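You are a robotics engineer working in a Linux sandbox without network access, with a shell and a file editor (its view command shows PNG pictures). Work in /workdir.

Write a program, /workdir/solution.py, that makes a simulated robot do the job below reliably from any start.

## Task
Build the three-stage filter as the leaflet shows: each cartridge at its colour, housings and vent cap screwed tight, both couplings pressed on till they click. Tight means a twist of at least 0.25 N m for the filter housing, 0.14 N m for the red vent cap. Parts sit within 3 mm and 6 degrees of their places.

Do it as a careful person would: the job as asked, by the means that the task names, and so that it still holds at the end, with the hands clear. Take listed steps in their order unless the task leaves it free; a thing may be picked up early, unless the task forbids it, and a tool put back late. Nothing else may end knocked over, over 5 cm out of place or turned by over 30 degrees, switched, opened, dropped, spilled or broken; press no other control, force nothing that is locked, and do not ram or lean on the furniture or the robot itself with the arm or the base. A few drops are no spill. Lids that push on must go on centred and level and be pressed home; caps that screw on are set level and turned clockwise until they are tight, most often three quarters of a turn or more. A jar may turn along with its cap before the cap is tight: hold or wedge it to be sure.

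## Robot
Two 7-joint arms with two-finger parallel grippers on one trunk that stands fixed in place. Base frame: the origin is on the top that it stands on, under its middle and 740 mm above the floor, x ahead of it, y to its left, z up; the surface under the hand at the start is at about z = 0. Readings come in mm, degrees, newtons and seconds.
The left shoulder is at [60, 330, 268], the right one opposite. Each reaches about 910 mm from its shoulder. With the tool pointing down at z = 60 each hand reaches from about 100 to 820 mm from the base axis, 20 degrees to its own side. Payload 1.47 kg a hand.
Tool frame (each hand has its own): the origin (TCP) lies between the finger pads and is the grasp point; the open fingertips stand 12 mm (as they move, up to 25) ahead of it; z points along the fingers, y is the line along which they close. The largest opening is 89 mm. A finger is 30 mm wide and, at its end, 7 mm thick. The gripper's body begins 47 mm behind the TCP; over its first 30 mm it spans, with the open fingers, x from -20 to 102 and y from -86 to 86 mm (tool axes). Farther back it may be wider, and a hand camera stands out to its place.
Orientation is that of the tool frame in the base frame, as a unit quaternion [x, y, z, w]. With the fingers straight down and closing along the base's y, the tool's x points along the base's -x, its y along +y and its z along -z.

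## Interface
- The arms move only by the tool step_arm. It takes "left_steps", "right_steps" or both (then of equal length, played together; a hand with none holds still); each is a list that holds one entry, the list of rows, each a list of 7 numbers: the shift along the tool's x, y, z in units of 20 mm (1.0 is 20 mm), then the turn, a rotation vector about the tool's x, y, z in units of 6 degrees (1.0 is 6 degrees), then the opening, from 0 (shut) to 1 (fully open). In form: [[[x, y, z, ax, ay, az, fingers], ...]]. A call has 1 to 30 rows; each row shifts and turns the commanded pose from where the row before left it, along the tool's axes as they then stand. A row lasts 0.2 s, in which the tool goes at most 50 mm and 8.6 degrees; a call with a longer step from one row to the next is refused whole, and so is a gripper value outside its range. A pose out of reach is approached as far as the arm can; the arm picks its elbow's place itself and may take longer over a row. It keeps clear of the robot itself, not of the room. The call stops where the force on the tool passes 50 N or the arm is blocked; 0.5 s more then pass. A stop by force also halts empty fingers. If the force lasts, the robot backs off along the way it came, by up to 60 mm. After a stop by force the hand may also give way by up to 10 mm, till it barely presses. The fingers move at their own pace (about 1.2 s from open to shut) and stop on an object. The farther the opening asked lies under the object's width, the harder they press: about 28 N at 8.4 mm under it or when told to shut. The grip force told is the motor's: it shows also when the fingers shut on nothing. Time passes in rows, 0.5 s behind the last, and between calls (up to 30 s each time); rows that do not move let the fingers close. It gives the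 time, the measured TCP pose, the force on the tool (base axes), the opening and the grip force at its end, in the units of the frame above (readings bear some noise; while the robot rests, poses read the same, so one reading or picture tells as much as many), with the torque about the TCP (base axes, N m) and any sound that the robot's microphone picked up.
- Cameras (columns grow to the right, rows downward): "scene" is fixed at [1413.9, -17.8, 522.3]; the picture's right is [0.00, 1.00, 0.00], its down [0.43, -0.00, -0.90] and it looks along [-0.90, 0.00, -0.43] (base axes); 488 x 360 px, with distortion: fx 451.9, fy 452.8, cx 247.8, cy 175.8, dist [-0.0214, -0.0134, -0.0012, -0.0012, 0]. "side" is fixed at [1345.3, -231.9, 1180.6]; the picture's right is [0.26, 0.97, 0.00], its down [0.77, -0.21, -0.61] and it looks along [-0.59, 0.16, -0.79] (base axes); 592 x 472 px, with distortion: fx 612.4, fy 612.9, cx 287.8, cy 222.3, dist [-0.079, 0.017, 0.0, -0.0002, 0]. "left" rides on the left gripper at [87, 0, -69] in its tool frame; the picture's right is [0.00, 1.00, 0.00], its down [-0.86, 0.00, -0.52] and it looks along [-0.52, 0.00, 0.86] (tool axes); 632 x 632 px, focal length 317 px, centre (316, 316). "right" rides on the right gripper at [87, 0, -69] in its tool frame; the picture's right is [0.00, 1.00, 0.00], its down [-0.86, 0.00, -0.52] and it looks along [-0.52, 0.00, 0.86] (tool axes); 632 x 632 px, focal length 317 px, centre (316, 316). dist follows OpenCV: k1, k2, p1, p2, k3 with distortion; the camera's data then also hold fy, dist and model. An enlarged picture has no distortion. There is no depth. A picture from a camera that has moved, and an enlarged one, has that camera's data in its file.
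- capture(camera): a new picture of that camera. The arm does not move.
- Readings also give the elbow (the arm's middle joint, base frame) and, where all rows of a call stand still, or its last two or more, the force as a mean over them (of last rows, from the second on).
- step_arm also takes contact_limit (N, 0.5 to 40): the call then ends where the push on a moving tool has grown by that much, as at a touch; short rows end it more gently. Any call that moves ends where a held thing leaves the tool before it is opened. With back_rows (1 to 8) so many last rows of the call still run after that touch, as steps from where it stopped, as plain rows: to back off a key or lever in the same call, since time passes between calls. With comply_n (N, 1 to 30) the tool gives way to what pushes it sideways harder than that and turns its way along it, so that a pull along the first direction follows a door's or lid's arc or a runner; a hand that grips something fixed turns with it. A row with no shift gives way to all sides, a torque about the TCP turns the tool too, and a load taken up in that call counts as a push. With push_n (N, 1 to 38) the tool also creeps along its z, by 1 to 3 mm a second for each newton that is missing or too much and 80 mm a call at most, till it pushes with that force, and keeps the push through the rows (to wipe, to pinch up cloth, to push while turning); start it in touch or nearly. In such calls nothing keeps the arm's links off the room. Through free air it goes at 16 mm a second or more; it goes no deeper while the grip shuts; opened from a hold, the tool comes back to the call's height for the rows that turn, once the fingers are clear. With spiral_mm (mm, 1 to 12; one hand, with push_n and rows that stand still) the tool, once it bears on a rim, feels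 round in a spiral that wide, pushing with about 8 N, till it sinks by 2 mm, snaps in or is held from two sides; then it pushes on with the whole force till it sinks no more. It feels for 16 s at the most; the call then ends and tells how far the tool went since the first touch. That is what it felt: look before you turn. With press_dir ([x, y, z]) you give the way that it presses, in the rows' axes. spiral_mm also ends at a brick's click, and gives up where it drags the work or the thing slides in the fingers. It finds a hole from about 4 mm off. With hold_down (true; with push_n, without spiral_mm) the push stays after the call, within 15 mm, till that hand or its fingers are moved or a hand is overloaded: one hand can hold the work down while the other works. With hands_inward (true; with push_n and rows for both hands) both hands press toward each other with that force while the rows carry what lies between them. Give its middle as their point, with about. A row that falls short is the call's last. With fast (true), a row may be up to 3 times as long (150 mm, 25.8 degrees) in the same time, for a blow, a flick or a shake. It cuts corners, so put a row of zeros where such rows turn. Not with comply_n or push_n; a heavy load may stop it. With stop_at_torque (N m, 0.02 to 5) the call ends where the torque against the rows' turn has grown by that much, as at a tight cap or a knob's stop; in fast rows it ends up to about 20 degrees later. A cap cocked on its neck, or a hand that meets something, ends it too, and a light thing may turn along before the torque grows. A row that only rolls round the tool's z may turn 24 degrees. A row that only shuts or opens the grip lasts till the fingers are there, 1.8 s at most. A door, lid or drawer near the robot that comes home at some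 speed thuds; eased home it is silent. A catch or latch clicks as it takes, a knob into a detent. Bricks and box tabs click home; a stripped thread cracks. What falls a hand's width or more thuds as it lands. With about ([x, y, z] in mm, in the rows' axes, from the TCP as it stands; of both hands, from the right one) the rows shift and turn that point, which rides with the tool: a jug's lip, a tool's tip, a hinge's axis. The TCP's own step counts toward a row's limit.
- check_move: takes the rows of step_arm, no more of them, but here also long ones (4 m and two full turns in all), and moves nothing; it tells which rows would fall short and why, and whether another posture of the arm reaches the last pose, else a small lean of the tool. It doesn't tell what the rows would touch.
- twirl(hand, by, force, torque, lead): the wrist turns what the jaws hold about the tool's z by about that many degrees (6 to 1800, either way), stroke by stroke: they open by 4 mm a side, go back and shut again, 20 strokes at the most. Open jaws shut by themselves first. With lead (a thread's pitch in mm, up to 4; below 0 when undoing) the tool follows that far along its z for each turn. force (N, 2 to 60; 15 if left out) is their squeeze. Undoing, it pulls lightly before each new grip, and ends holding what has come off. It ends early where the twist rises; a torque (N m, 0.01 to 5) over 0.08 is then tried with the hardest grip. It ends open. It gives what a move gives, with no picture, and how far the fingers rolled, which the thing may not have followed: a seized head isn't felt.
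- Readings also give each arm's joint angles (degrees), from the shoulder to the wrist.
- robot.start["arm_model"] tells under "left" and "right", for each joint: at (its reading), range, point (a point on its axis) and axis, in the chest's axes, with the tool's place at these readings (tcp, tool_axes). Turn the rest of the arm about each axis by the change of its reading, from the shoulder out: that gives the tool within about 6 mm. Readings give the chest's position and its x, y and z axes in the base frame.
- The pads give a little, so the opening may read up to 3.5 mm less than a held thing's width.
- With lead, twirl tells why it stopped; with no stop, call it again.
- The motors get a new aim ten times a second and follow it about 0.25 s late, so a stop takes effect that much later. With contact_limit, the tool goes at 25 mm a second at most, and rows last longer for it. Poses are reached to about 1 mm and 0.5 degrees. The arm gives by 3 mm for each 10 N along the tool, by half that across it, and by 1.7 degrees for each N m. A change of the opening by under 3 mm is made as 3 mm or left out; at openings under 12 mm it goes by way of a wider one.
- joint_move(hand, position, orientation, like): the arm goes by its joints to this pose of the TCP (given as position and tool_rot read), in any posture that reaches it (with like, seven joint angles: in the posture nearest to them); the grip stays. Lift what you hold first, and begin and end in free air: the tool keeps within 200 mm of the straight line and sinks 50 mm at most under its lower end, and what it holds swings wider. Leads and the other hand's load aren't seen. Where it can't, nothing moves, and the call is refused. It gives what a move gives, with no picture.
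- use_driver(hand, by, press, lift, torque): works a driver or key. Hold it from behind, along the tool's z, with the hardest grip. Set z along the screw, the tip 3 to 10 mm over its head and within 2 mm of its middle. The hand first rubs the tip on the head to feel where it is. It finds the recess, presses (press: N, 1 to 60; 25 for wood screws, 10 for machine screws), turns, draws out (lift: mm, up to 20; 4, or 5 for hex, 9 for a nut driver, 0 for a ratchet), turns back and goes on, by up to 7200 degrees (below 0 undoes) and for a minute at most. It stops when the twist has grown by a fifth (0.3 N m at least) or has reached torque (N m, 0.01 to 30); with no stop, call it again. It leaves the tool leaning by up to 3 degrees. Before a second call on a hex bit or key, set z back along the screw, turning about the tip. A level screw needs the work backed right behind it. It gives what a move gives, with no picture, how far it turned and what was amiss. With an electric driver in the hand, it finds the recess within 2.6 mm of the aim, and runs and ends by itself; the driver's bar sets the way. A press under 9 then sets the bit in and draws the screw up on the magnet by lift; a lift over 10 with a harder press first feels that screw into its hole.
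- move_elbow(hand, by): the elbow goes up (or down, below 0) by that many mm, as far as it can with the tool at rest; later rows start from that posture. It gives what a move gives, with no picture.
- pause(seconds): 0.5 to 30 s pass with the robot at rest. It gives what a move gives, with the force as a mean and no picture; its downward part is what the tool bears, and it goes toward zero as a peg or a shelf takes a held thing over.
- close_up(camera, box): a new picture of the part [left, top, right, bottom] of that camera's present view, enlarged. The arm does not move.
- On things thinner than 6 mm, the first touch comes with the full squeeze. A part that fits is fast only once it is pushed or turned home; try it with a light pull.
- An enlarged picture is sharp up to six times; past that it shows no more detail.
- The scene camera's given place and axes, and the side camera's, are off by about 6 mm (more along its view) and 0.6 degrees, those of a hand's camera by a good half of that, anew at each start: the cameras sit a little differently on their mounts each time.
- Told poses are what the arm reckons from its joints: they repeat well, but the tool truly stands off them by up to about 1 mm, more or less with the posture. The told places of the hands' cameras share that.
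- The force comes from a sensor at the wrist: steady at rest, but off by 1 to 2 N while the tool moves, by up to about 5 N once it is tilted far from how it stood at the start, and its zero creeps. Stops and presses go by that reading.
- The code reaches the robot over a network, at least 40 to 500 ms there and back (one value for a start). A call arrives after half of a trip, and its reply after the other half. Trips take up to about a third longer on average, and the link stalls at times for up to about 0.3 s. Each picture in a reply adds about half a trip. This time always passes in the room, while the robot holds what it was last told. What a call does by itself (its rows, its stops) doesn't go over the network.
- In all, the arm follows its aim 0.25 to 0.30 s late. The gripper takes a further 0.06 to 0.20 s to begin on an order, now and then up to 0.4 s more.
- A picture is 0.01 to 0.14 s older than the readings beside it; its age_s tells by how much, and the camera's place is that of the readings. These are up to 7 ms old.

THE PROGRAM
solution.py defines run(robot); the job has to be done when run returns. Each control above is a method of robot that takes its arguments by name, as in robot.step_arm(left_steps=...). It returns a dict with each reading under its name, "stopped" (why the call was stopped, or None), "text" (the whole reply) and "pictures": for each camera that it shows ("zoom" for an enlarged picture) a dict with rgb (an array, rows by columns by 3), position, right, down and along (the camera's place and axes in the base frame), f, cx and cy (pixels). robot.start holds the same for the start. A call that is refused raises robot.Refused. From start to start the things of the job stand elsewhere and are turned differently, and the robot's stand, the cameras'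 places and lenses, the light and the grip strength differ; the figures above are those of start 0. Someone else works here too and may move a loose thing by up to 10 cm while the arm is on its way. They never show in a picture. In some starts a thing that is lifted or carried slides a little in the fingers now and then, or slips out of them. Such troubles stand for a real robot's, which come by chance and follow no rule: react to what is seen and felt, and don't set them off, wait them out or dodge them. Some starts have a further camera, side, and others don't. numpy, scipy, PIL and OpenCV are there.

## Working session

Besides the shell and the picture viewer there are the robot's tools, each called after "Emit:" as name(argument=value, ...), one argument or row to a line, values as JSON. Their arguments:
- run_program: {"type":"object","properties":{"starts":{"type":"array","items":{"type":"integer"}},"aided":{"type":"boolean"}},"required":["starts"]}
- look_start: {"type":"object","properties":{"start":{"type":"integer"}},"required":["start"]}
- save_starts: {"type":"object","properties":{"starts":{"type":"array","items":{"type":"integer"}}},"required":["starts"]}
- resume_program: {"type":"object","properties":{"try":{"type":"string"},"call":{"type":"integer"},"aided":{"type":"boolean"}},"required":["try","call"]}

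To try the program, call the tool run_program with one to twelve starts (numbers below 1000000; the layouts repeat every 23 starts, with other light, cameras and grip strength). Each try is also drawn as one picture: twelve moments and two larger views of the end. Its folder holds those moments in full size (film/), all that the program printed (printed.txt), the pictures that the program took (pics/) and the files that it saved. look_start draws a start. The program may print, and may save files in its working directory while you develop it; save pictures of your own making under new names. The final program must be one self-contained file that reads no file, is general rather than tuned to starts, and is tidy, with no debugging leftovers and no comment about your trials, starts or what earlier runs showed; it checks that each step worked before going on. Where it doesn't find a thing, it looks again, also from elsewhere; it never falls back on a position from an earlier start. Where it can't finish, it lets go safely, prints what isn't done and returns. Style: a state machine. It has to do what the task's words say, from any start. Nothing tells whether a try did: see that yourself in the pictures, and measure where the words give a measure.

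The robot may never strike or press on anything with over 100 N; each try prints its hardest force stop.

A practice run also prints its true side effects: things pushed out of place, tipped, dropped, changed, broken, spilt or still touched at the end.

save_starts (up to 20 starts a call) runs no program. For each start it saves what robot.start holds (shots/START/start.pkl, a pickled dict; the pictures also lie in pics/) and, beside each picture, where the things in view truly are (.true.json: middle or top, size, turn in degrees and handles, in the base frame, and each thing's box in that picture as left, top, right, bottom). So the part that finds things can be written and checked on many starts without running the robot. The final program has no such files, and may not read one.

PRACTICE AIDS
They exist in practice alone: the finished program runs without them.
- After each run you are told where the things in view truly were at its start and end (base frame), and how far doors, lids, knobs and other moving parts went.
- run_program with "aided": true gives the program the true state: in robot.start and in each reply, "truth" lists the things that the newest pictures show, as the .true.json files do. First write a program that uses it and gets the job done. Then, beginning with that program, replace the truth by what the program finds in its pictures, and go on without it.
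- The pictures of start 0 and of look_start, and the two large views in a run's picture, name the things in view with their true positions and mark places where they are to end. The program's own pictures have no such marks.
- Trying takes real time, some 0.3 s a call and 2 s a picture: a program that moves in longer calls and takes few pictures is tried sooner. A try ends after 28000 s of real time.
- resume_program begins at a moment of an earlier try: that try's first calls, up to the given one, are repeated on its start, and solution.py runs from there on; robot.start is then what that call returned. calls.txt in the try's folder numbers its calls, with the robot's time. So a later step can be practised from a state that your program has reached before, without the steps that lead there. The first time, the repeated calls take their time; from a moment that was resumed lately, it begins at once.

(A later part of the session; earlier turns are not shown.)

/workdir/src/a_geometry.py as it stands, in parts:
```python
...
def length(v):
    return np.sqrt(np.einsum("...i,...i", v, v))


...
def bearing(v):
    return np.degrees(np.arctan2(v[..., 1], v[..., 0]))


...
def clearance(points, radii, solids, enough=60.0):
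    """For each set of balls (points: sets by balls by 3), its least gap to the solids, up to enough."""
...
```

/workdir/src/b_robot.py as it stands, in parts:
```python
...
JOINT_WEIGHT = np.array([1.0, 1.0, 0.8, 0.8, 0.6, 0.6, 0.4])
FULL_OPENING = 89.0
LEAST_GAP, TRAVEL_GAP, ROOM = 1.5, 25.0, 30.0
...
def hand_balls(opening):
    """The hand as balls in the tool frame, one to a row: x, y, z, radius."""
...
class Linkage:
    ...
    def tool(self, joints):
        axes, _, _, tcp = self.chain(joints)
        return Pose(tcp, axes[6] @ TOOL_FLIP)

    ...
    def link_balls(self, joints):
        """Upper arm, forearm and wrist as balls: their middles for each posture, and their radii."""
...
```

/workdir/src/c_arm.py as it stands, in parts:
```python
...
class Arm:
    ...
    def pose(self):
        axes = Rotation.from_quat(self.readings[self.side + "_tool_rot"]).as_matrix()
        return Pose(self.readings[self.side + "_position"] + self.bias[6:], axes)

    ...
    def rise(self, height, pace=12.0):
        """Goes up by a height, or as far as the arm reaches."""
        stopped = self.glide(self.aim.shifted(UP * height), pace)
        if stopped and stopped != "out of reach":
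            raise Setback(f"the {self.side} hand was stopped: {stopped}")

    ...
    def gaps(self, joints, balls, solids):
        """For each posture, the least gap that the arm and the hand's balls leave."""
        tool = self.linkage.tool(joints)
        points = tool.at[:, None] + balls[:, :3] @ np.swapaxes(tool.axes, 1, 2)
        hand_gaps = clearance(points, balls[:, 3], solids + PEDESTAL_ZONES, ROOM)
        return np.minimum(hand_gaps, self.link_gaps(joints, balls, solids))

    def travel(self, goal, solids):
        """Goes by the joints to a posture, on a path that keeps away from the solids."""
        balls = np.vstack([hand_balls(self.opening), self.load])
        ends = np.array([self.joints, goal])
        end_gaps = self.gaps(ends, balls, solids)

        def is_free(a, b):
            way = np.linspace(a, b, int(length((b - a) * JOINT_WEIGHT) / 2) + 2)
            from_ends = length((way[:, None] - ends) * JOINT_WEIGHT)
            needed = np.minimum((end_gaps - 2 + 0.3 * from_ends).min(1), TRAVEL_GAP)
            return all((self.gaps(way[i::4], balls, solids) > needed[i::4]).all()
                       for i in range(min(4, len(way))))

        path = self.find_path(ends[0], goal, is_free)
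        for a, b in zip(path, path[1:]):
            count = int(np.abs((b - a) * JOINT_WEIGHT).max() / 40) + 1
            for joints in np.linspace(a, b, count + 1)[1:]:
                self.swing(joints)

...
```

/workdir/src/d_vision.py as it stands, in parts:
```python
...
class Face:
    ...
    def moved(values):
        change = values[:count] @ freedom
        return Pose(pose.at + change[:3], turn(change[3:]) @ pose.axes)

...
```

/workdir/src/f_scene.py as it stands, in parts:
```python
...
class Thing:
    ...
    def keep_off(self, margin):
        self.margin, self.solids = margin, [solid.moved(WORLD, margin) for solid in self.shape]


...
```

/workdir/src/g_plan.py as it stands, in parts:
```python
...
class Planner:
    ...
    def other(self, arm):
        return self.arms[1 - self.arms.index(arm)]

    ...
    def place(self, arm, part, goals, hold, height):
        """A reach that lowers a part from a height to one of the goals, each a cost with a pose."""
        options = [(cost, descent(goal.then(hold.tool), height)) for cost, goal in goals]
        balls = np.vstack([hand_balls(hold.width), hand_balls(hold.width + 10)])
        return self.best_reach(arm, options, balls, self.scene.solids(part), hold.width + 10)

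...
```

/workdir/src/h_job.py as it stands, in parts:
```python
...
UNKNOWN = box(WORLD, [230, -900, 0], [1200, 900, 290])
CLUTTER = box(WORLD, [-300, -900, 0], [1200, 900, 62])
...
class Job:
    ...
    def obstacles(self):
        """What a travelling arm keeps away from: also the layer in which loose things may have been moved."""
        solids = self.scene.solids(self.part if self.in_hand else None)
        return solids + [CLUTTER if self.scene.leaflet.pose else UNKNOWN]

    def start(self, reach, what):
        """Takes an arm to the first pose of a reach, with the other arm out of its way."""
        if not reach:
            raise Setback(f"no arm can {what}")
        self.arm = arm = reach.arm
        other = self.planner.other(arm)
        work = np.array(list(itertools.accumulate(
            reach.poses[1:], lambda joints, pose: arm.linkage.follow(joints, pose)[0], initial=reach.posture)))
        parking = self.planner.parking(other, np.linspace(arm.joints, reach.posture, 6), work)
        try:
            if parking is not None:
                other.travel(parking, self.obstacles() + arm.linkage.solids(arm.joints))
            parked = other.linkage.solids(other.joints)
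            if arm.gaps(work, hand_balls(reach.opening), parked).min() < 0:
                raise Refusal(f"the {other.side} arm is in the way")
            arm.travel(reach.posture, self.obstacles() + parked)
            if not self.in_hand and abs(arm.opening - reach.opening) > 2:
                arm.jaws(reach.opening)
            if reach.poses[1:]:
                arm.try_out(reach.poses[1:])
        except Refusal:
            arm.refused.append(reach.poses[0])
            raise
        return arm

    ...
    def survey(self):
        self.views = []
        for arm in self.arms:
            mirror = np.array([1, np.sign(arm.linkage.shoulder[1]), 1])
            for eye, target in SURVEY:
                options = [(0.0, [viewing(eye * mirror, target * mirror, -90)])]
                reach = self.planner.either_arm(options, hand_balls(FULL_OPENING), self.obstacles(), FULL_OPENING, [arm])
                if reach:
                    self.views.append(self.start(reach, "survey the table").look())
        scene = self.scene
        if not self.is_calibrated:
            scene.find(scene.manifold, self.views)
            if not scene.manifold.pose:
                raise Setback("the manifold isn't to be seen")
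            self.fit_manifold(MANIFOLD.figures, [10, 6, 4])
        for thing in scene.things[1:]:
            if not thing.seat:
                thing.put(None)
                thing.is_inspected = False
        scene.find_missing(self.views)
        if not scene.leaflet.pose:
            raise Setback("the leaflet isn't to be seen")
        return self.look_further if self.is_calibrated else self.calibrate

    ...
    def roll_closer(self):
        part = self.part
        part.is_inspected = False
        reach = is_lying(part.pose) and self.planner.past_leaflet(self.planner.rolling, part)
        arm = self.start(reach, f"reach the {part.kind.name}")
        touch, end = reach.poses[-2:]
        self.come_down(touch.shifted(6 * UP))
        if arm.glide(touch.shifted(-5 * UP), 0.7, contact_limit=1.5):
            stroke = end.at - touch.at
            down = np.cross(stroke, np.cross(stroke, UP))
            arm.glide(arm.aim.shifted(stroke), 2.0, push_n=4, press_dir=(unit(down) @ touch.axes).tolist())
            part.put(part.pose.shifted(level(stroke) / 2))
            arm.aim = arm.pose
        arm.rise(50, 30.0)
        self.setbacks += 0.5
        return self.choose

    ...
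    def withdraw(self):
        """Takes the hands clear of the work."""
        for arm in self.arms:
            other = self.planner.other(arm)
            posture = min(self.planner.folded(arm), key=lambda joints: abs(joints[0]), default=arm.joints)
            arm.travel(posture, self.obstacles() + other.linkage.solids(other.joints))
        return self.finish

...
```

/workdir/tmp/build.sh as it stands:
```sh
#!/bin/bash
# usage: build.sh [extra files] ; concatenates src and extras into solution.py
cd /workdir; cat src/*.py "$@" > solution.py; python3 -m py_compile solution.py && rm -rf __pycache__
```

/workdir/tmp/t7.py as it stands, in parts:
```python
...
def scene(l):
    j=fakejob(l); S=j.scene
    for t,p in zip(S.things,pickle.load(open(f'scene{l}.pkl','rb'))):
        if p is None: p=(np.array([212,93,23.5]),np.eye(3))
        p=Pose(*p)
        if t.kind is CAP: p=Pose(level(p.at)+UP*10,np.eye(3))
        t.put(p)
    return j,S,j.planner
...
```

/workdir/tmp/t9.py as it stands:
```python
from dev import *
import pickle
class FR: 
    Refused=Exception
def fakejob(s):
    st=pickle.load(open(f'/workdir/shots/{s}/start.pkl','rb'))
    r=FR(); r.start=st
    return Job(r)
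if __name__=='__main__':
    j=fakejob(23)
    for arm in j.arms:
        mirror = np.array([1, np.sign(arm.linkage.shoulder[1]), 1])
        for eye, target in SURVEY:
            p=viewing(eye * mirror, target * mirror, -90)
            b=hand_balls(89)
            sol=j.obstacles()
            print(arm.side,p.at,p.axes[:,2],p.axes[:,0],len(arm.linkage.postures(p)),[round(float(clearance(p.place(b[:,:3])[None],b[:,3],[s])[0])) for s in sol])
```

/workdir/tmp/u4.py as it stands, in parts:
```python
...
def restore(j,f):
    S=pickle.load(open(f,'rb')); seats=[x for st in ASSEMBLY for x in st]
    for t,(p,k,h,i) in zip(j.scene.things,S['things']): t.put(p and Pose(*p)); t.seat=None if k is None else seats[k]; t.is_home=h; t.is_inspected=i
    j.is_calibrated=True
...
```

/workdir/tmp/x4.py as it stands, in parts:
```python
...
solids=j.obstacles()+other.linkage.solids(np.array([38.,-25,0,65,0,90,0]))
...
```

```bash
cd /workdir; sed -n '/inspect call 633/,/choose call 645/p' runs/065_start72/log.txt | cut -c1-220; ls runs/065_start72/film; tail -32 runs/065_start72/calls.txt | head -22; cat src/b_robot.py
```

```text
inspect call 633 t=1444 cpu=11 wall=64 housing
    #634 joint_move left [ 33.  54.  -0.  60. -44.  65.  97.] [734.  50. 137.]
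    #635 step_arm left [733.9  49.5 136.8] F [-0.3  2.4  1.8] o 88.9  
    #638 joint_move left [ 28.  41.  -2.  79. -37.  44. 121.] [736.  76. 155.]
  002_inspect housing ok=True sc=0.65 at [809.7 140.3  28.5] tilt 90.0 moved [-0.1  0.   0. ] 0.0 err [ 0.7 -1.7 -0.5] ttilt 90
    #641 joint_move left [ 24.  40.  -6.  55. -15.  77.  73.] [729. 163. 290.]
    #642 joint_move left [-0. 34. -1. 52. 27. 77.  4.] [751. 243. 393.]
    #643 joint_move left [-11.  56.  -0.  71.  68.  70. -71.] [753. 272.  89.] OFF [  2.5  -7.7   1.9  -9.2 -13.1   3.3  25.1]
    #643 joint_move left [770.  244.1 218.7] F [-0.1  1.6  5.3] o 89.9 stopped (left hand): the force on the tool passed its limit at 60 N (the readings are from after the stop); the commanded pose is now the measured on
SETBACK the left arm was stopped: stopped (left hand): the force on the tool passed its limit at 60 N (the readings are from after the stop); the commanded pose is now the measured one
recover call 643 t=1461 cpu=13 wall=75 housing
    #644 step_arm left [770.  244.  219.3] F [0.  1.5 6. ] o 89.6  
    #645 step_arm left [769.9 244.5 237.5] F [0.9 1.7 0.5] o 88.9  
choose call 645 t=1464 cpu=13 wall=77 
00_1358s.png
01_1358s.png
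02_1358s.png
03_1430s.png
04_1430s.png
05_1430s.png
06_1430s.png
07_1430s.png
08_1430s.png
09_1482s.png
10_1482s.png
11_1482s.png
626 1433.0 s joint_move
627 1433.3 s check_move
628 1434.2 s step_arm
629 1437.4 s step_arm
630 1439.2 s step_arm
631 1443.2 s step_arm
632 1444.5 s step_arm
633 1444.8 s close_up
634 1446.7 s joint_move
635 1448.5 s step_arm
636 1449.7 s pause
637 1450.0 s close_up
638 1451.8 s joint_move
639 1453.1 s pause
640 1453.3 s close_up
641 1456.5 s joint_move
642 1458.9 s joint_move
643 1461.0 s joint_move
644 1462.0 s step_arm
645 1463.7 s step_arm
646 1465.7 s joint_move
647 1467.6 s joint_move
# ---------------------------------------------------------------- the robot's build

UPPER_ARM = np.array([52.5, 0.0, 293.0])
FOREARM = np.array([-77.5, 0.0, 342.5])
WRIST_TO_TCP = np.array([-76.0, 0.0, 246.8])
TOOL_FLIP = np.diag([-1.0, -1.0, 1.0])
JOINT_LOW = np.array([-172, -113, -172, 3, -172, -85, -172.0])
JOINT_HIGH = np.array([172, 115, 172, 176, 172, 150, 172.0])
JOINT_WEIGHT = np.array([1.0, 1.0, 0.8, 0.8, 0.6, 0.6, 0.4])
FULL_OPENING = 89.0
LEAST_GAP, TRAVEL_GAP, ROOM = 1.5, 25.0, 30.0

WORLD = Pose(np.zeros(3), np.eye(3))
TABLE = box(WORLD, [-3000, -3000, -500], [3000, 3000, 0])
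MAST = [
    cylinder([0, 0, 0], [0, 0, 45], 47),
    cylinder([0, 0, 45], [0, 0, 100], 40),
    box(WORLD, [-80, -27, 85], [75, 27, 107]),
    cylinder([-77, 0, 85], [-77, 0, 124], 33),
    capsule([-3, 0, 100], [-186, 0, 800], 20),
    capsule([-170, 0, 850], [-170, 0, 1100], 100),
]
PEDESTALS = [
    solid
    for y in (-330, 330)
    for solid in (cylinder([60, y, 0], [60, y, 14], 66), cylinder([60, y, 0], [60, y, 200], 50),
                  capsule([60, y, 220], [60, y, 275], 57), box(WORLD, [-55, y - 35, 0], [60, y + 35, 90]))
]
PEDESTAL_ZONES = [solid.moved(WORLD, 11.0) for solid in PEDESTALS]


def about_z(a):
    c, s, o = np.cos(a), np.sin(a), np.zeros_like(a)
    return np.stack([c, -s, o, s, c, o, o, o, o + 1], -1).reshape(a.shape + (3, 3))


def about_y(a):
    c, s, o = np.cos(a), np.sin(a), np.zeros_like(a)
    return np.stack([c, o, s, o, o + 1, o, -s, o, c], -1).reshape(a.shape + (3, 3))


def fingertip(opening):
    """How far the fingertips stand ahead of the TCP."""
    return np.sqrt(55.0**2 - (opening / 2 - 8.9) ** 2) - 30.0


def hand_balls(opening):
    """The hand as balls in the tool frame, one to a row: x, y, z, radius."""
    y, tip = opening / 2, fingertip(opening)
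    across = np.linspace(-15.5, 15.5, 5)
    pivot = np.array([0, y + 11, tip - 45, 9])
    corner = np.array([0, np.interp(opening, [0, 25, 57, 89], [47, 57, 70, 80]),
                       np.interp(opening, [0, 25, 57, 89], [-46, -49, -57, -71]), 10])
    side = np.vstack([
        grid(across, [y, y + 7], tip - np.array([0, 7, 15, 26, 38]), [0]),
        grid([-7.8, 0, 7.8], [y + 16], tip - np.array([7, 14, 23, 33]), [0]),
        np.linspace(pivot, corner, 5),
        np.linspace(corner, [0, 50, -85, 12], 4)[1:],
        np.linspace([0, y + 3, tip - 50, 14], [0, 22, -70, 15], 3),
        grid([-12, 12], [13, 38], [-62], [15]),
        grid([0], [22], [-85, -108, -130], [35]),
    ])
    middle = np.array([
        [92, 0, -83, 22], [70, 0, -95, 14], [50, 0, -108, 16], [-42, 0, -100, 25],
        [0, 0, -165, 45], [0, 0, -205, 45], [0, 0, -250, 48],
    ])
    return np.vstack([side, side * [1, -1, 1, 1], middle])


class Linkage:
    """Kinematics of one arm. Joint angles come in rows, so that many are handled at once."""

    def __init__(self, side):
        flip = -1 if side == "left" else 1
        self.shoulder = np.array([60.0, -330.0 * flip, 268.0])
        self.sign = np.array([flip, 1, flip, 1, flip, 1, flip])

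    def chain(self, joints):
        """The axes after each joint, and the places of elbow, wrist and TCP."""
        angles = np.radians(joints * self.sign)
        axes = [about_z(angles[..., 0])]
        for i in range(1, 7):
            axes.append(axes[-1] @ (about_y if i % 2 else about_z)(angles[..., i]))
        elbow = self.shoulder + axes[2] @ UPPER_ARM
        wrist = elbow + axes[3] @ FOREARM
        return axes, elbow, wrist, wrist + axes[5] @ WRIST_TO_TCP

    def tool(self, joints):
        axes, _, _, tcp = self.chain(joints)
        return Pose(tcp, axes[6] @ TOOL_FLIP)

    def jacobian(self, joints):
        """The TCP's speed (in units of 300 mm) and turn rate for each joint's rate."""
        axes, elbow, wrist, tcp = self.chain(joints)
        pivots = [self.shoulder] * 3 + [elbow, wrist, wrist, tcp]
        columns = []
        for i, pivot in enumerate(pivots):
            axis = axes[i][..., 1 if i % 2 else 2] * self.sign[i]
            columns.append(np.concatenate([np.cross(axis, tcp - pivot) / 300, axis], -1))
        return np.stack(columns, -1)

    def follow(self, joints, goal):
        """The postures that a short straight move leads to, and which of them arrive."""
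        for _ in range(6):
            now = self.tool(joints)
            swing = np.radians(turn_vector(goal.axes @ np.swapaxes(now.axes, -1, -2)))
            error = np.concatenate([(goal.at - now.at) / 300, swing], -1)
            if length(error).max() < 0.001:
                break
            jacobian = self.jacobian(joints)
            back = np.swapaxes(jacobian, -1, -2)
            step = back @ np.linalg.solve(jacobian @ back + 1e-4 * np.eye(6), error[..., None])
            joints = joints + np.clip(np.degrees(step[..., 0]), -20, 20)
        return joints, (length(error) < 0.001) & self.allowed(joints)

    @staticmethod
    def allowed(joints):
        return ((joints > JOINT_LOW) & (joints < JOINT_HIGH)).all(-1)

    def postures(self, goal):
        """Postures that reach a pose: those for each whole degree of the last joint."""
        a7 = np.radians(np.arange(JOINT_LOW[6], JOINT_HIGH[6]))
        hand = goal.axes @ TOOL_FLIP @ about_z(-a7)
        reach = np.einsum("nji,nj->ni", hand, goal.at - hand @ WRIST_TO_TCP - self.shoulder)
        upper, fore = length(UPPER_ARM), length(FOREARM)
        bend = (length(reach) ** 2 - upper**2 - fore**2) / (2 * upper * fore)
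        a4 = (np.arccos(np.clip(bend, -1, 1)) + np.arctan2(UPPER_ARM[0], UPPER_ARM[2])
              - np.arctan2(FOREARM[0], FOREARM[2]))
        arm = about_y(-a4) @ UPPER_ARM + FOREARM
        sine = -reach[:, 1] / arm[:, 0]
        good = (np.abs(bend) < 0.998) & (np.abs(sine) < 1)
        a7, hand, reach, a4, arm, sine = (v[good] for v in (a7, hand, reach, a4, arm, sine))
        found = []
        for a5 in (np.arcsin(sine), np.pi - np.arcsin(sine)):
            a6 = np.arctan2(arm[:, 0] * np.cos(a5), arm[:, 2]) - np.arctan2(reach[:, 0], reach[:, 2])
            m = hand @ about_y(-a6) @ about_z(-a5) @ about_y(-a4)
            for k in (1, -1):
                found.append(np.stack([
                    np.arctan2(k * m[:, 1, 2], k * m[:, 0, 2]), k * np.arccos(np.clip(m[:, 2, 2], -1, 1)),
                    np.arctan2(k * m[:, 2, 1], -k * m[:, 2, 0]), a4, a5, a6, a7], 1))
        middle = (JOINT_LOW + JOINT_HIGH) / 2
        joints = (np.degrees(np.vstack(found)) * self.sign - middle + 180) % 360 - 180 + middle
        return joints[self.allowed(joints)]

    def strain(self, joints):
        """How awkward postures are: elbow low, arm twisted, joints near their ends."""
        elbow = self.chain(joints)[1]
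        room = np.minimum(joints - JOINT_LOW, JOINT_HIGH - joints)
        twist = np.abs(joints[..., 2]) + np.abs(joints[..., 4]) + np.maximum(np.abs(joints[..., 0]) - 90, 0)
        return (570 - elbow[..., 2]) / 200 + twist / 120 + (np.maximum(22 - room, 0) ** 2).sum(-1) / 300

    def link_balls(self, joints):
        """Upper arm, forearm and wrist as balls: their middles for each posture, and their radii."""
        axes, elbow, wrist, _ = self.chain(joints)
        side = 72.0 * self.sign[0]
        middles = [self.shoulder + axes[1] @ spot
                   for spot in ([0, side, 0], [0, side, 55], [0, side, 105], [0, 0, 135], [0, 0, 200])]
        middles.append(elbow)
        middles += [wrist - axes[3] @ [0, 0, back] for back in (300.0, 240.0, 180.0, 120.0, 60.0, 0.0)]
        middles.append(wrist + axes[5] @ [-40.0, 0, 0])
        return np.stack(middles, -2), np.array([58, 58, 58, 64, 70, 95, 70, 55, 52, 58, 70, 70, 55.0])

    def solids(self, joints):
        """The arm as an obstacle for the other one."""
        tool = self.tool(joints)
        links = [Solid(Pose(middle, np.eye(3)), np.zeros(3), skin=radius + 4)
                 for middle, radius in zip(*self.link_balls(joints))]
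        return links + [capsule(tool.place([0, 0, -60]), tool.place([0, 0, -200]), 115)]
```

View /workdir/runs/065_start72/film.png

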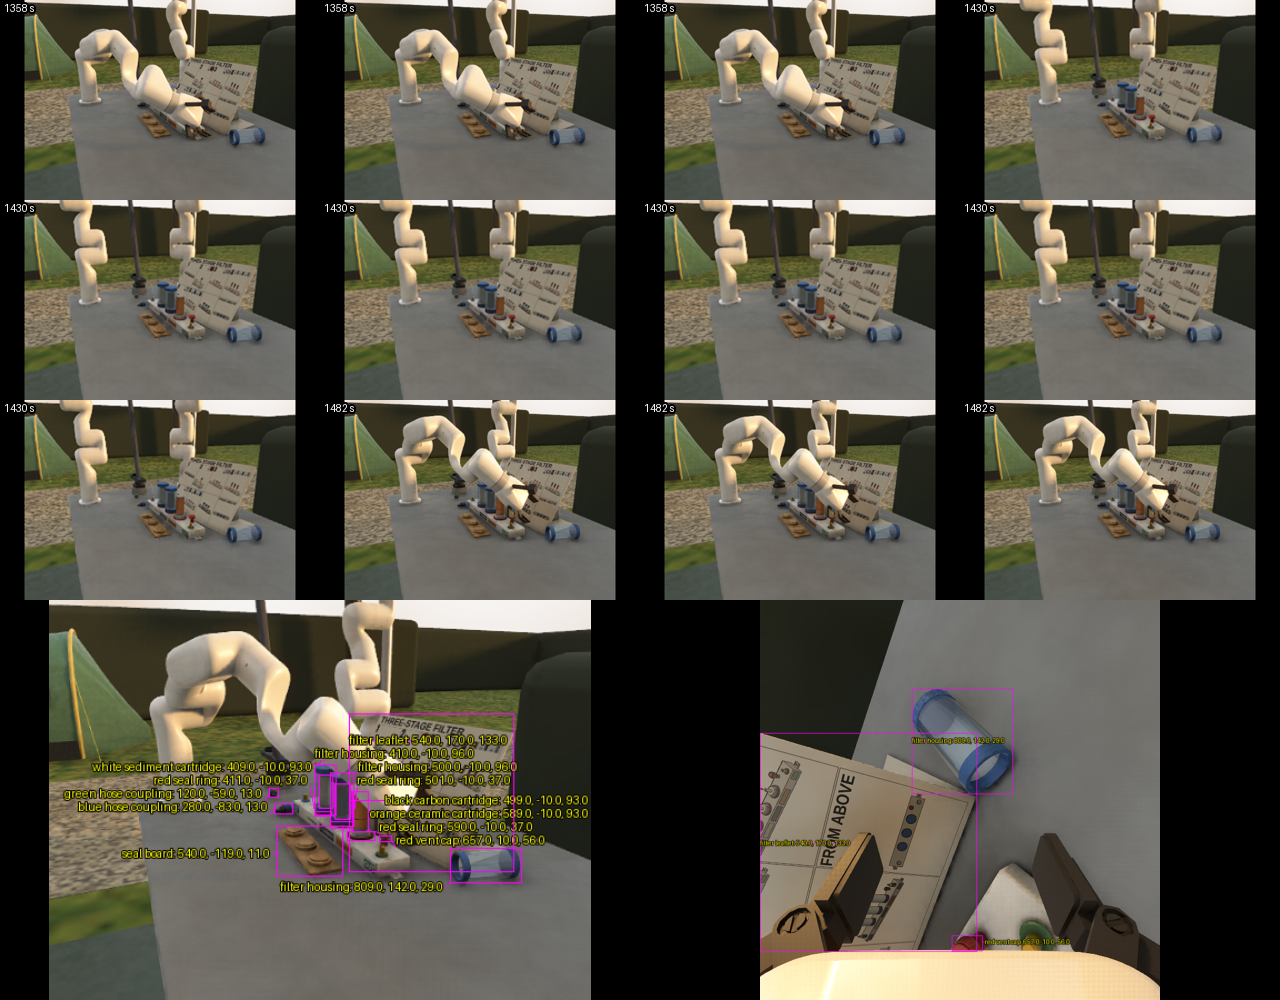

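```bash
cd /workdir/tmp; cat u4.py | head -40; cat > x8.py <<'E'
from u4 import *
j=fakejob(26); restore(j,'/workdir/runs/065_start72/state_633.pkl')
S=j.scene; A=j.arms[0]; L=S.leaflet
print('leaflet',L.pose.at,bearing(L.pose.axes[:,0]))
a=np.array([0,34,-1,52,27,77,4.]); b=np.array([-11,56,0,71,68,70,-71.]); stop=b+[2.5,-7.7,1.9,-9.2,-13.1,3.3,25.1]
balls=hand_balls(89)
for f,q in [(f,a+(b-a)*f) for f in np.linspace(0,1,21)]+[('stop',stop)]:
    T=A.linkage.tool(q); P=T.place(balls[:,:3])
    g=[clearance(P[i][None,None],balls[i,3:4],L.shape,90.)[0] for i in range(len(P))]
    links,r=A.linkage.link_balls(q[None])
    gl=[clearance(links[:,i:i+1],r[i:i+1],L.shape,90.)[0] for i in range(len(r))]
    print(f if isinstance(f,str) else round(f,2),T.at.round(),'hand',round(min(g),1),balls[np.argmin(g)].round(),'links',round(min(gl),1),np.argmin(gl))
E
python3 x8.py
```

```text
import sys; sys.path.insert(0,'/workdir/tmp')
from t9 import *
def restore(j,f):
    S=pickle.load(open(f,'rb')); seats=[x for st in ASSEMBLY for x in st]
    for t,(p,k,h,i) in zip(j.scene.things,S['things']): t.put(p and Pose(*p)); t.seat=None if k is None else seats[k]; t.is_home=h; t.is_inspected=i
    j.is_calibrated=True
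if __name__=='__main__':
  for s,f in ((28,'040_start28/state_655'),(29,'040_start29/state_554')):
    j=fakejob(s); restore(j,f'/workdir/runs/{f}.pkl')
    print(j.choose().__name__)
    pick=j.transfer.pick; arm=pick.arm
    m=j.planner.mounting(arm,j.part,j.seat,j.transfer.hold)
    a,b=pick.posture,m.posture
    count = int(np.abs((b - a) * JOINT_WEIGHT).max() / 40) + 1
    for q in np.linspace(a,b,count+1):
        t=arm.linkage.tool(q); print(q,t.at,t.axes[:,2].round(2),arm.linkage.chain(q)[1])
leaflet [539.8 170.4   0. ] 7.159709638837757
0.0 [748. 237. 392.] hand 90.0 [-16.  44.  12.   0.] links 90.0 0
0.05 [751. 237. 376.] hand 78.0 [-16. -52.  12.   0.] links 90.0 0
0.1 [753. 237. 359.] hand 61.8 [-16. -52.  12.   0.] links 90.0 0
0.15 [755. 237. 343.] hand 46.7 [-16. -52.  12.   0.] links 90.0 0
0.2 [757. 237. 327.] hand 32.8 [-16. -44.  12.   0.] links 90.0 0
0.25 [759. 237. 311.] hand 21.3 [-16. -44.  12.   0.] links 90.0 0
0.3 [760. 238. 295.] hand 19.8 [-16. -44.  12.   0.] links 90.0 0
0.35 [761. 239. 280.] hand 27.0 [-16. -44.  12.   0.] links 90.0 0
0.4 [762. 240. 264.] hand 34.7 [-16. -44.  12.   0.] links 90.0 0
0.45 [763. 241. 249.] hand 28.4 [-12.  13. -62.  15.] links 90.0 0
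0.5 [763. 243. 234.] hand 15.8 [  0.  48. -38.  14.] links 90.0 0
0.55 [763. 245. 219.] hand 0.8 [  0.  48. -38.  14.] links 90.0 0
0.6 [763. 247. 205.] hand -11.5 [  0.  48. -38.  14.] links 90.0 0
0.65 [763. 249. 190.] hand -11.4 [  0.  48. -38.  14.] links 90.0 0
0.7 [762. 251. 175.] hand -7.3 [  0.  68. -52.  10.] links 90.0 0
0.75 [762. 254. 161.] hand -3.0 [ 8. 60. -2.  0.] links 90.0 0
0.8 [761. 257. 146.] hand 4.8 [ 8. 60.  5.  0.] links 90.0 0
0.85 [760. 260. 132.] hand 15.6 [ 8. 60.  5.  0.] links 90.0 0
0.9 [758. 263. 117.] hand 26.5 [ 8. 60.  5.  0.] links 90.0 0
0.95 [757. 267. 103.] hand 37.5 [16. 52. 12.  0.] links 90.0 0
1.0 [755. 271.  89.] hand 36.3 [  0.  80. -71.  10.] links 90.0 0
stop [771. 242. 218.] hand -4.0 [  0.  48. -38.  14.] links 90.0 0
```

```bash
cd /workdir/tmp; cat >> x8.py <<'E'
print('end gaps: all',A.gaps(np.array([a,b]),balls,j.obstacles()),'without clutter layer',A.gaps(np.array([a,b]),balls,S.solids()))
E
python3 x8.py | tail -1; sed -n '/^class Solid/,$p' ../src/a_geometry.py; cat x4.py; grep -n "gaps(" ../src/*.py
```

```text
end gaps: all [ 30.  -22.6] without clutter layer [30. 30.]
class Solid:
    """A box or a cylinder (along its z), swollen by a skin."""

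    def __init__(self, pose, half, is_round=False, skin=0.0):
        self.pose, self.half, self.is_round, self.skin = pose, np.asarray(half), is_round, skin
        self.top = pose.at[2] + np.abs(pose.axes[2]) @ (self.half[[0, 0, 1]] if is_round else self.half) + skin

    def distance(self, points):
        local = np.abs(self.pose.local(points))
        x, y, z = local[..., 0], local[..., 1], local[..., 2]
        if self.is_round:
            x, z = np.hypot(x, y) - self.half[0], z - self.half[1]
            y = np.minimum(x, 0)
        else:
            x, y, z = x - self.half[0], y - self.half[1], z - self.half[2]
        deepest = np.maximum(np.maximum(x, y), z)
        outside = np.sqrt(np.maximum(x, 0) ** 2 + np.maximum(y, 0) ** 2 + np.maximum(z, 0) ** 2)
        return np.where(deepest > 0, outside, deepest) - self.skin

    def moved(self, pose, skin=0.0):
        return Solid(pose.then(self.pose), self.half, self.is_round, self.skin + skin)

    def ray_lengths(self, origin, rays):
        """How many times its own length each ray runs until it meets the solid."""
        half = self.half + self.skin
        start, along = self.pose.local(origin), rays @ self.pose.axes + 1e-9
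        flats = slice(2, 3) if self.is_round else slice(3)
        one, other = ((k * half[-1 if self.is_round else flats] - start[flats]) / along[..., flats] for k in (-1, 1))
        enter, leave = np.minimum(one, other).max(-1), np.maximum(one, other).min(-1)
        if self.is_round:
            square = (along[..., :2] ** 2).sum(-1)
            nearest = -along[..., :2] @ start[:2] / square
            chord = np.sqrt(np.maximum(nearest**2 - (start[:2] @ start[:2] - half[0] ** 2) / square, 0))
            enter, leave = np.maximum(enter, nearest - chord), np.minimum(leave, nearest + chord)
        return np.where((enter < leave) & (enter > 0), enter, np.inf)


class Outside:
    """All that lies farther than a margin from a solid."""

    top = np.inf

    def __init__(self, solid, margin):
        self.solid, self.margin = solid, margin

    def distance(self, points):
        return self.margin - self.solid.distance(points)


def box(pose, low, high):
    low, high = np.array(low, float), np.array(high, float)
    return Solid(Pose(pose.place((low + high) / 2), pose.axes), (high - low) / 2)


def cylinder(start, end, radius, skin=0.0):
    start, end = np.array(start, float), np.array(end, float)
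    pose = Pose((start + end) / 2, frame(end - start))
    return Solid(pose, [radius, length(end - start) / 2], True, skin)


def capsule(start, end, radius):
    return cylinder(start, end, 0.0, radius)


def ray_lengths(origin, rays, solids):
    return np.min([solid.ray_lengths(origin, rays) for solid in solids], 0)


def clearance(points, radii, solids, enough=60.0):
    """For each set of balls (points: sets by balls by 3), its least gap to the solids, up to enough."""
    middle = points.mean(1)
    spread = (length(points - middle[:, None]) + radii).max(1)
    gap = np.full(len(points), enough)
    for solid in solids:
        near = solid.distance(middle) - spread < gap
        if near.any():
            gap[near] = np.minimum(gap[near], (solid.distance(points[near]) - radii).min(1))
    return gap


from u4 import *
import time
j=fakejob(25); restore(j,'/workdir/runs/058_start71/state_487.pkl')
ends,balls=pickle.load(open('p71.pkl','rb'))
arm,other=j.arms; j.part=[p for p in j.scene.parts if length(p.pose.at-[208,-166,29])<10][0]; j.in_hand=True
solids=j.obstacles()+other.linkage.solids(np.array([38.,-25,0,65,0,90,0]))
arm.readings['left_joint angles']=ends[0]; arm.readings['left_opening']=55; arm.load=balls[len(hand_balls(55)):]
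for seed in range(10):
    arm.random=np.random.default_rng(seed); W=[]; arm.swing=lambda q:W.append(q); t=time.time()
    try: arm.travel(ends[1],solids); print(len(W),round(length(np.diff([ends[0]]+W,axis=0)*JOINT_WEIGHT).sum()),round(time.time()-t,1),end=' | ')
    except Refusal: print('none',round(time.time()-t,1),end=' | ')
print()
../src/c_arm.py:173:    def link_gaps(self, joints, balls, solids):
../src/c_arm.py:184:    def gaps(self, joints, balls, solids):
../src/c_arm.py:189:        return np.minimum(hand_gaps, self.link_gaps(joints, balls, solids))
../src/c_arm.py:195:        end_gaps = self.gaps(ends, balls, solids)
../src/c_arm.py:201:            return all((self.gaps(way[i::4], balls, solids) > needed[i::4]).all()
../src/c_arm.py:261:            good &= self.link_gaps(joints, balls, solids) > LEAST_GAP
../src/g_plan.py:302:        return postures[arm.gaps(postures, hand_balls(FULL_OPENING), self.scene.solids()) > TRAVEL_GAP]
../src/h_job.py:56:            if arm.gaps(work, hand_balls(reach.opening), parked).min() < 0:
```

```bash
cd /workdir; python3 - <<'E'
import sys; sys.path.insert(0,'/workdir/tmp'); from ed import sub
sub('c_arm.py','''    def travel(self, goal, solids):
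        """Goes by the joints to a posture, on a path that keeps away from the solids."""
        balls = np.vstack([hand_balls(self.opening), self.load])
        ends = np.array([self.joints, goal])
        end_gaps = self.gaps(ends, balls, solids)

        def is_free(a, b):
            way = np.linspace(a, b, int(length((b - a) * JOINT_WEIGHT) / 2) + 2)
            from_ends = length((way[:, None] - ends) * JOINT_WEIGHT)
            needed = np.minimum((end_gaps - 2 + 0.3 * from_ends).min(1), TRAVEL_GAP)
            return all((self.gaps(way[i::4], balls, solids) > needed[i::4]).all()
                       for i in range(min(4, len(way))))
''','''    def travel(self, goal, *groups):
        """Goes by the joints to a posture, on a path that keeps away from groups of solids.
        Near its ends it may come as close to a group as that end is."""
        balls = np.vstack([hand_balls(self.opening), self.load])
        ends = np.array([self.joints, goal])
        end_gaps = [self.gaps(ends, balls, solids) for solids in groups]

        def is_free(a, b):
            way = np.linspace(a, b, int(length((b - a) * JOINT_WEIGHT) / 2) + 2)
            from_ends = length((way[:, None] - ends) * JOINT_WEIGHT)
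            needs = [np.minimum((gaps - 2 + 0.3 * from_ends).min(1), TRAVEL_GAP) for gaps in end_gaps]
            return all((self.gaps(way[i::4], balls, solids) > needed[i::4]).all()
                       for i in range(min(4, len(way))) for solids, needed in zip(groups, needs))
''')
sub('h_job.py','''        """What a travelling arm keeps away from: also the layer in which loose things may have been moved."""
        solids = self.scene.solids(self.part if self.in_hand else None)
        return solids + [CLUTTER if self.scene.leaflet.pose else UNKNOWN]
''','''        """What a travelling arm keeps away from: the things, and the layer in which they may have been moved."""
        layer = CLUTTER if self.scene.leaflet.pose else UNKNOWN
        return self.scene.solids(self.part if self.in_hand else None), [layer]
''')
sub('h_job.py','other.travel(parking, self.obstacles() + arm.linkage.solids(arm.joints))','other.travel(parking, *self.obstacles(), arm.linkage.solids(arm.joints))')
sub('h_job.py','arm.travel(reach.posture, self.obstacles() + parked)','arm.travel(reach.posture, *self.obstacles(), parked)')
sub('h_job.py','arm.travel(posture, self.obstacles() + other.linkage.solids(other.joints))','arm.travel(posture, *self.obstacles(), other.linkage.solids(other.joints))')
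sub('h_job.py','''        self.views = []
        for arm in self.arms:
            mirror''','''        self.views, solids = [], sum(self.obstacles(), [])
        for arm in self.arms:
            mirror''')
sub('h_job.py','hand_balls(FULL_OPENING), self.obstacles(), FULL_OPENING, [arm])','hand_balls(FULL_OPENING), solids, FULL_OPENING, [arm])')
sub('h_job.py','''            arm.aim = arm.pose
        arm.rise(50, 30.0)
''','''            arm.aim = arm.pose
        # A brisk lift leaves the part no time to slip out from under the finger.
        arm.rise(50, 30.0)
''')
E
cd tmp; cat t9.py; cat > x9.py <<'E'
from u4 import *
import time
j=fakejob(26); restore(j,'/workdir/runs/065_start72/state_633.pkl')
S=j.scene; A,B=j.arms; L=S.leaflet; L.keep_off(-6)
a=np.array([28,41,-2,79,-37,44,121.]); b=np.array([-11,56,0,71,68,70,-71.]); balls=hand_balls(89)
A.readings['left_joint angles']=a; A.readings['left_opening']=89
for seed in range(8):
    A.random=np.random.default_rng(seed); W=[a]; A.swing=lambda q:W.append(q); t=time.time()
    try:
        A.travel(b,*j.obstacles(),B.linkage.solids(np.array([0.,-25,0,65,0,90,0])))
        way=np.vstack([np.linspace(p,q,30) for p,q in zip(W,W[1:])])
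        print(len(W),'least true gap',A.gaps(way,balls,[s for t in S.things for s in t.shape]).min().round(1),round(time.time()-t,1))
    except Refusal: print('none',round(time.time()-t,1))
E
python3 x9.py
```

```text
from dev import *
import pickle
class FR: 
    Refused=Exception
def fakejob(s):
    st=pickle.load(open(f'/workdir/shots/{s}/start.pkl','rb'))
    r=FR(); r.start=st
    return Job(r)
if __name__=='__main__':
    j=fakejob(23)
    for arm in j.arms:
        mirror = np.array([1, np.sign(arm.linkage.shoulder[1]), 1])
        for eye, target in SURVEY:
            p=viewing(eye * mirror, target * mirror, -90)
            b=hand_balls(89)
            sol=j.obstacles()
            print(arm.side,p.at,p.axes[:,2],p.axes[:,0],len(arm.linkage.postures(p)),[round(float(clearance(p.place(b[:,:3])[None],b[:,3],[s])[0])) for s in sol])
6 least true gap 26.4 1.1
6 least true gap 20.8 1.3
5 least true gap 27.7 1.2
4 least true gap 19.4 1.3
5 least true gap 30.0 1.2
5 least true gap 20.5 1.1
6 least true gap 22.2 1.2
5 least true gap 24.5 1.2
```

```bash
cd /workdir; cp -r src tmp/src_bak_066; tmp/build.sh tmp/z_debug.py
```

```text
(no output)
```

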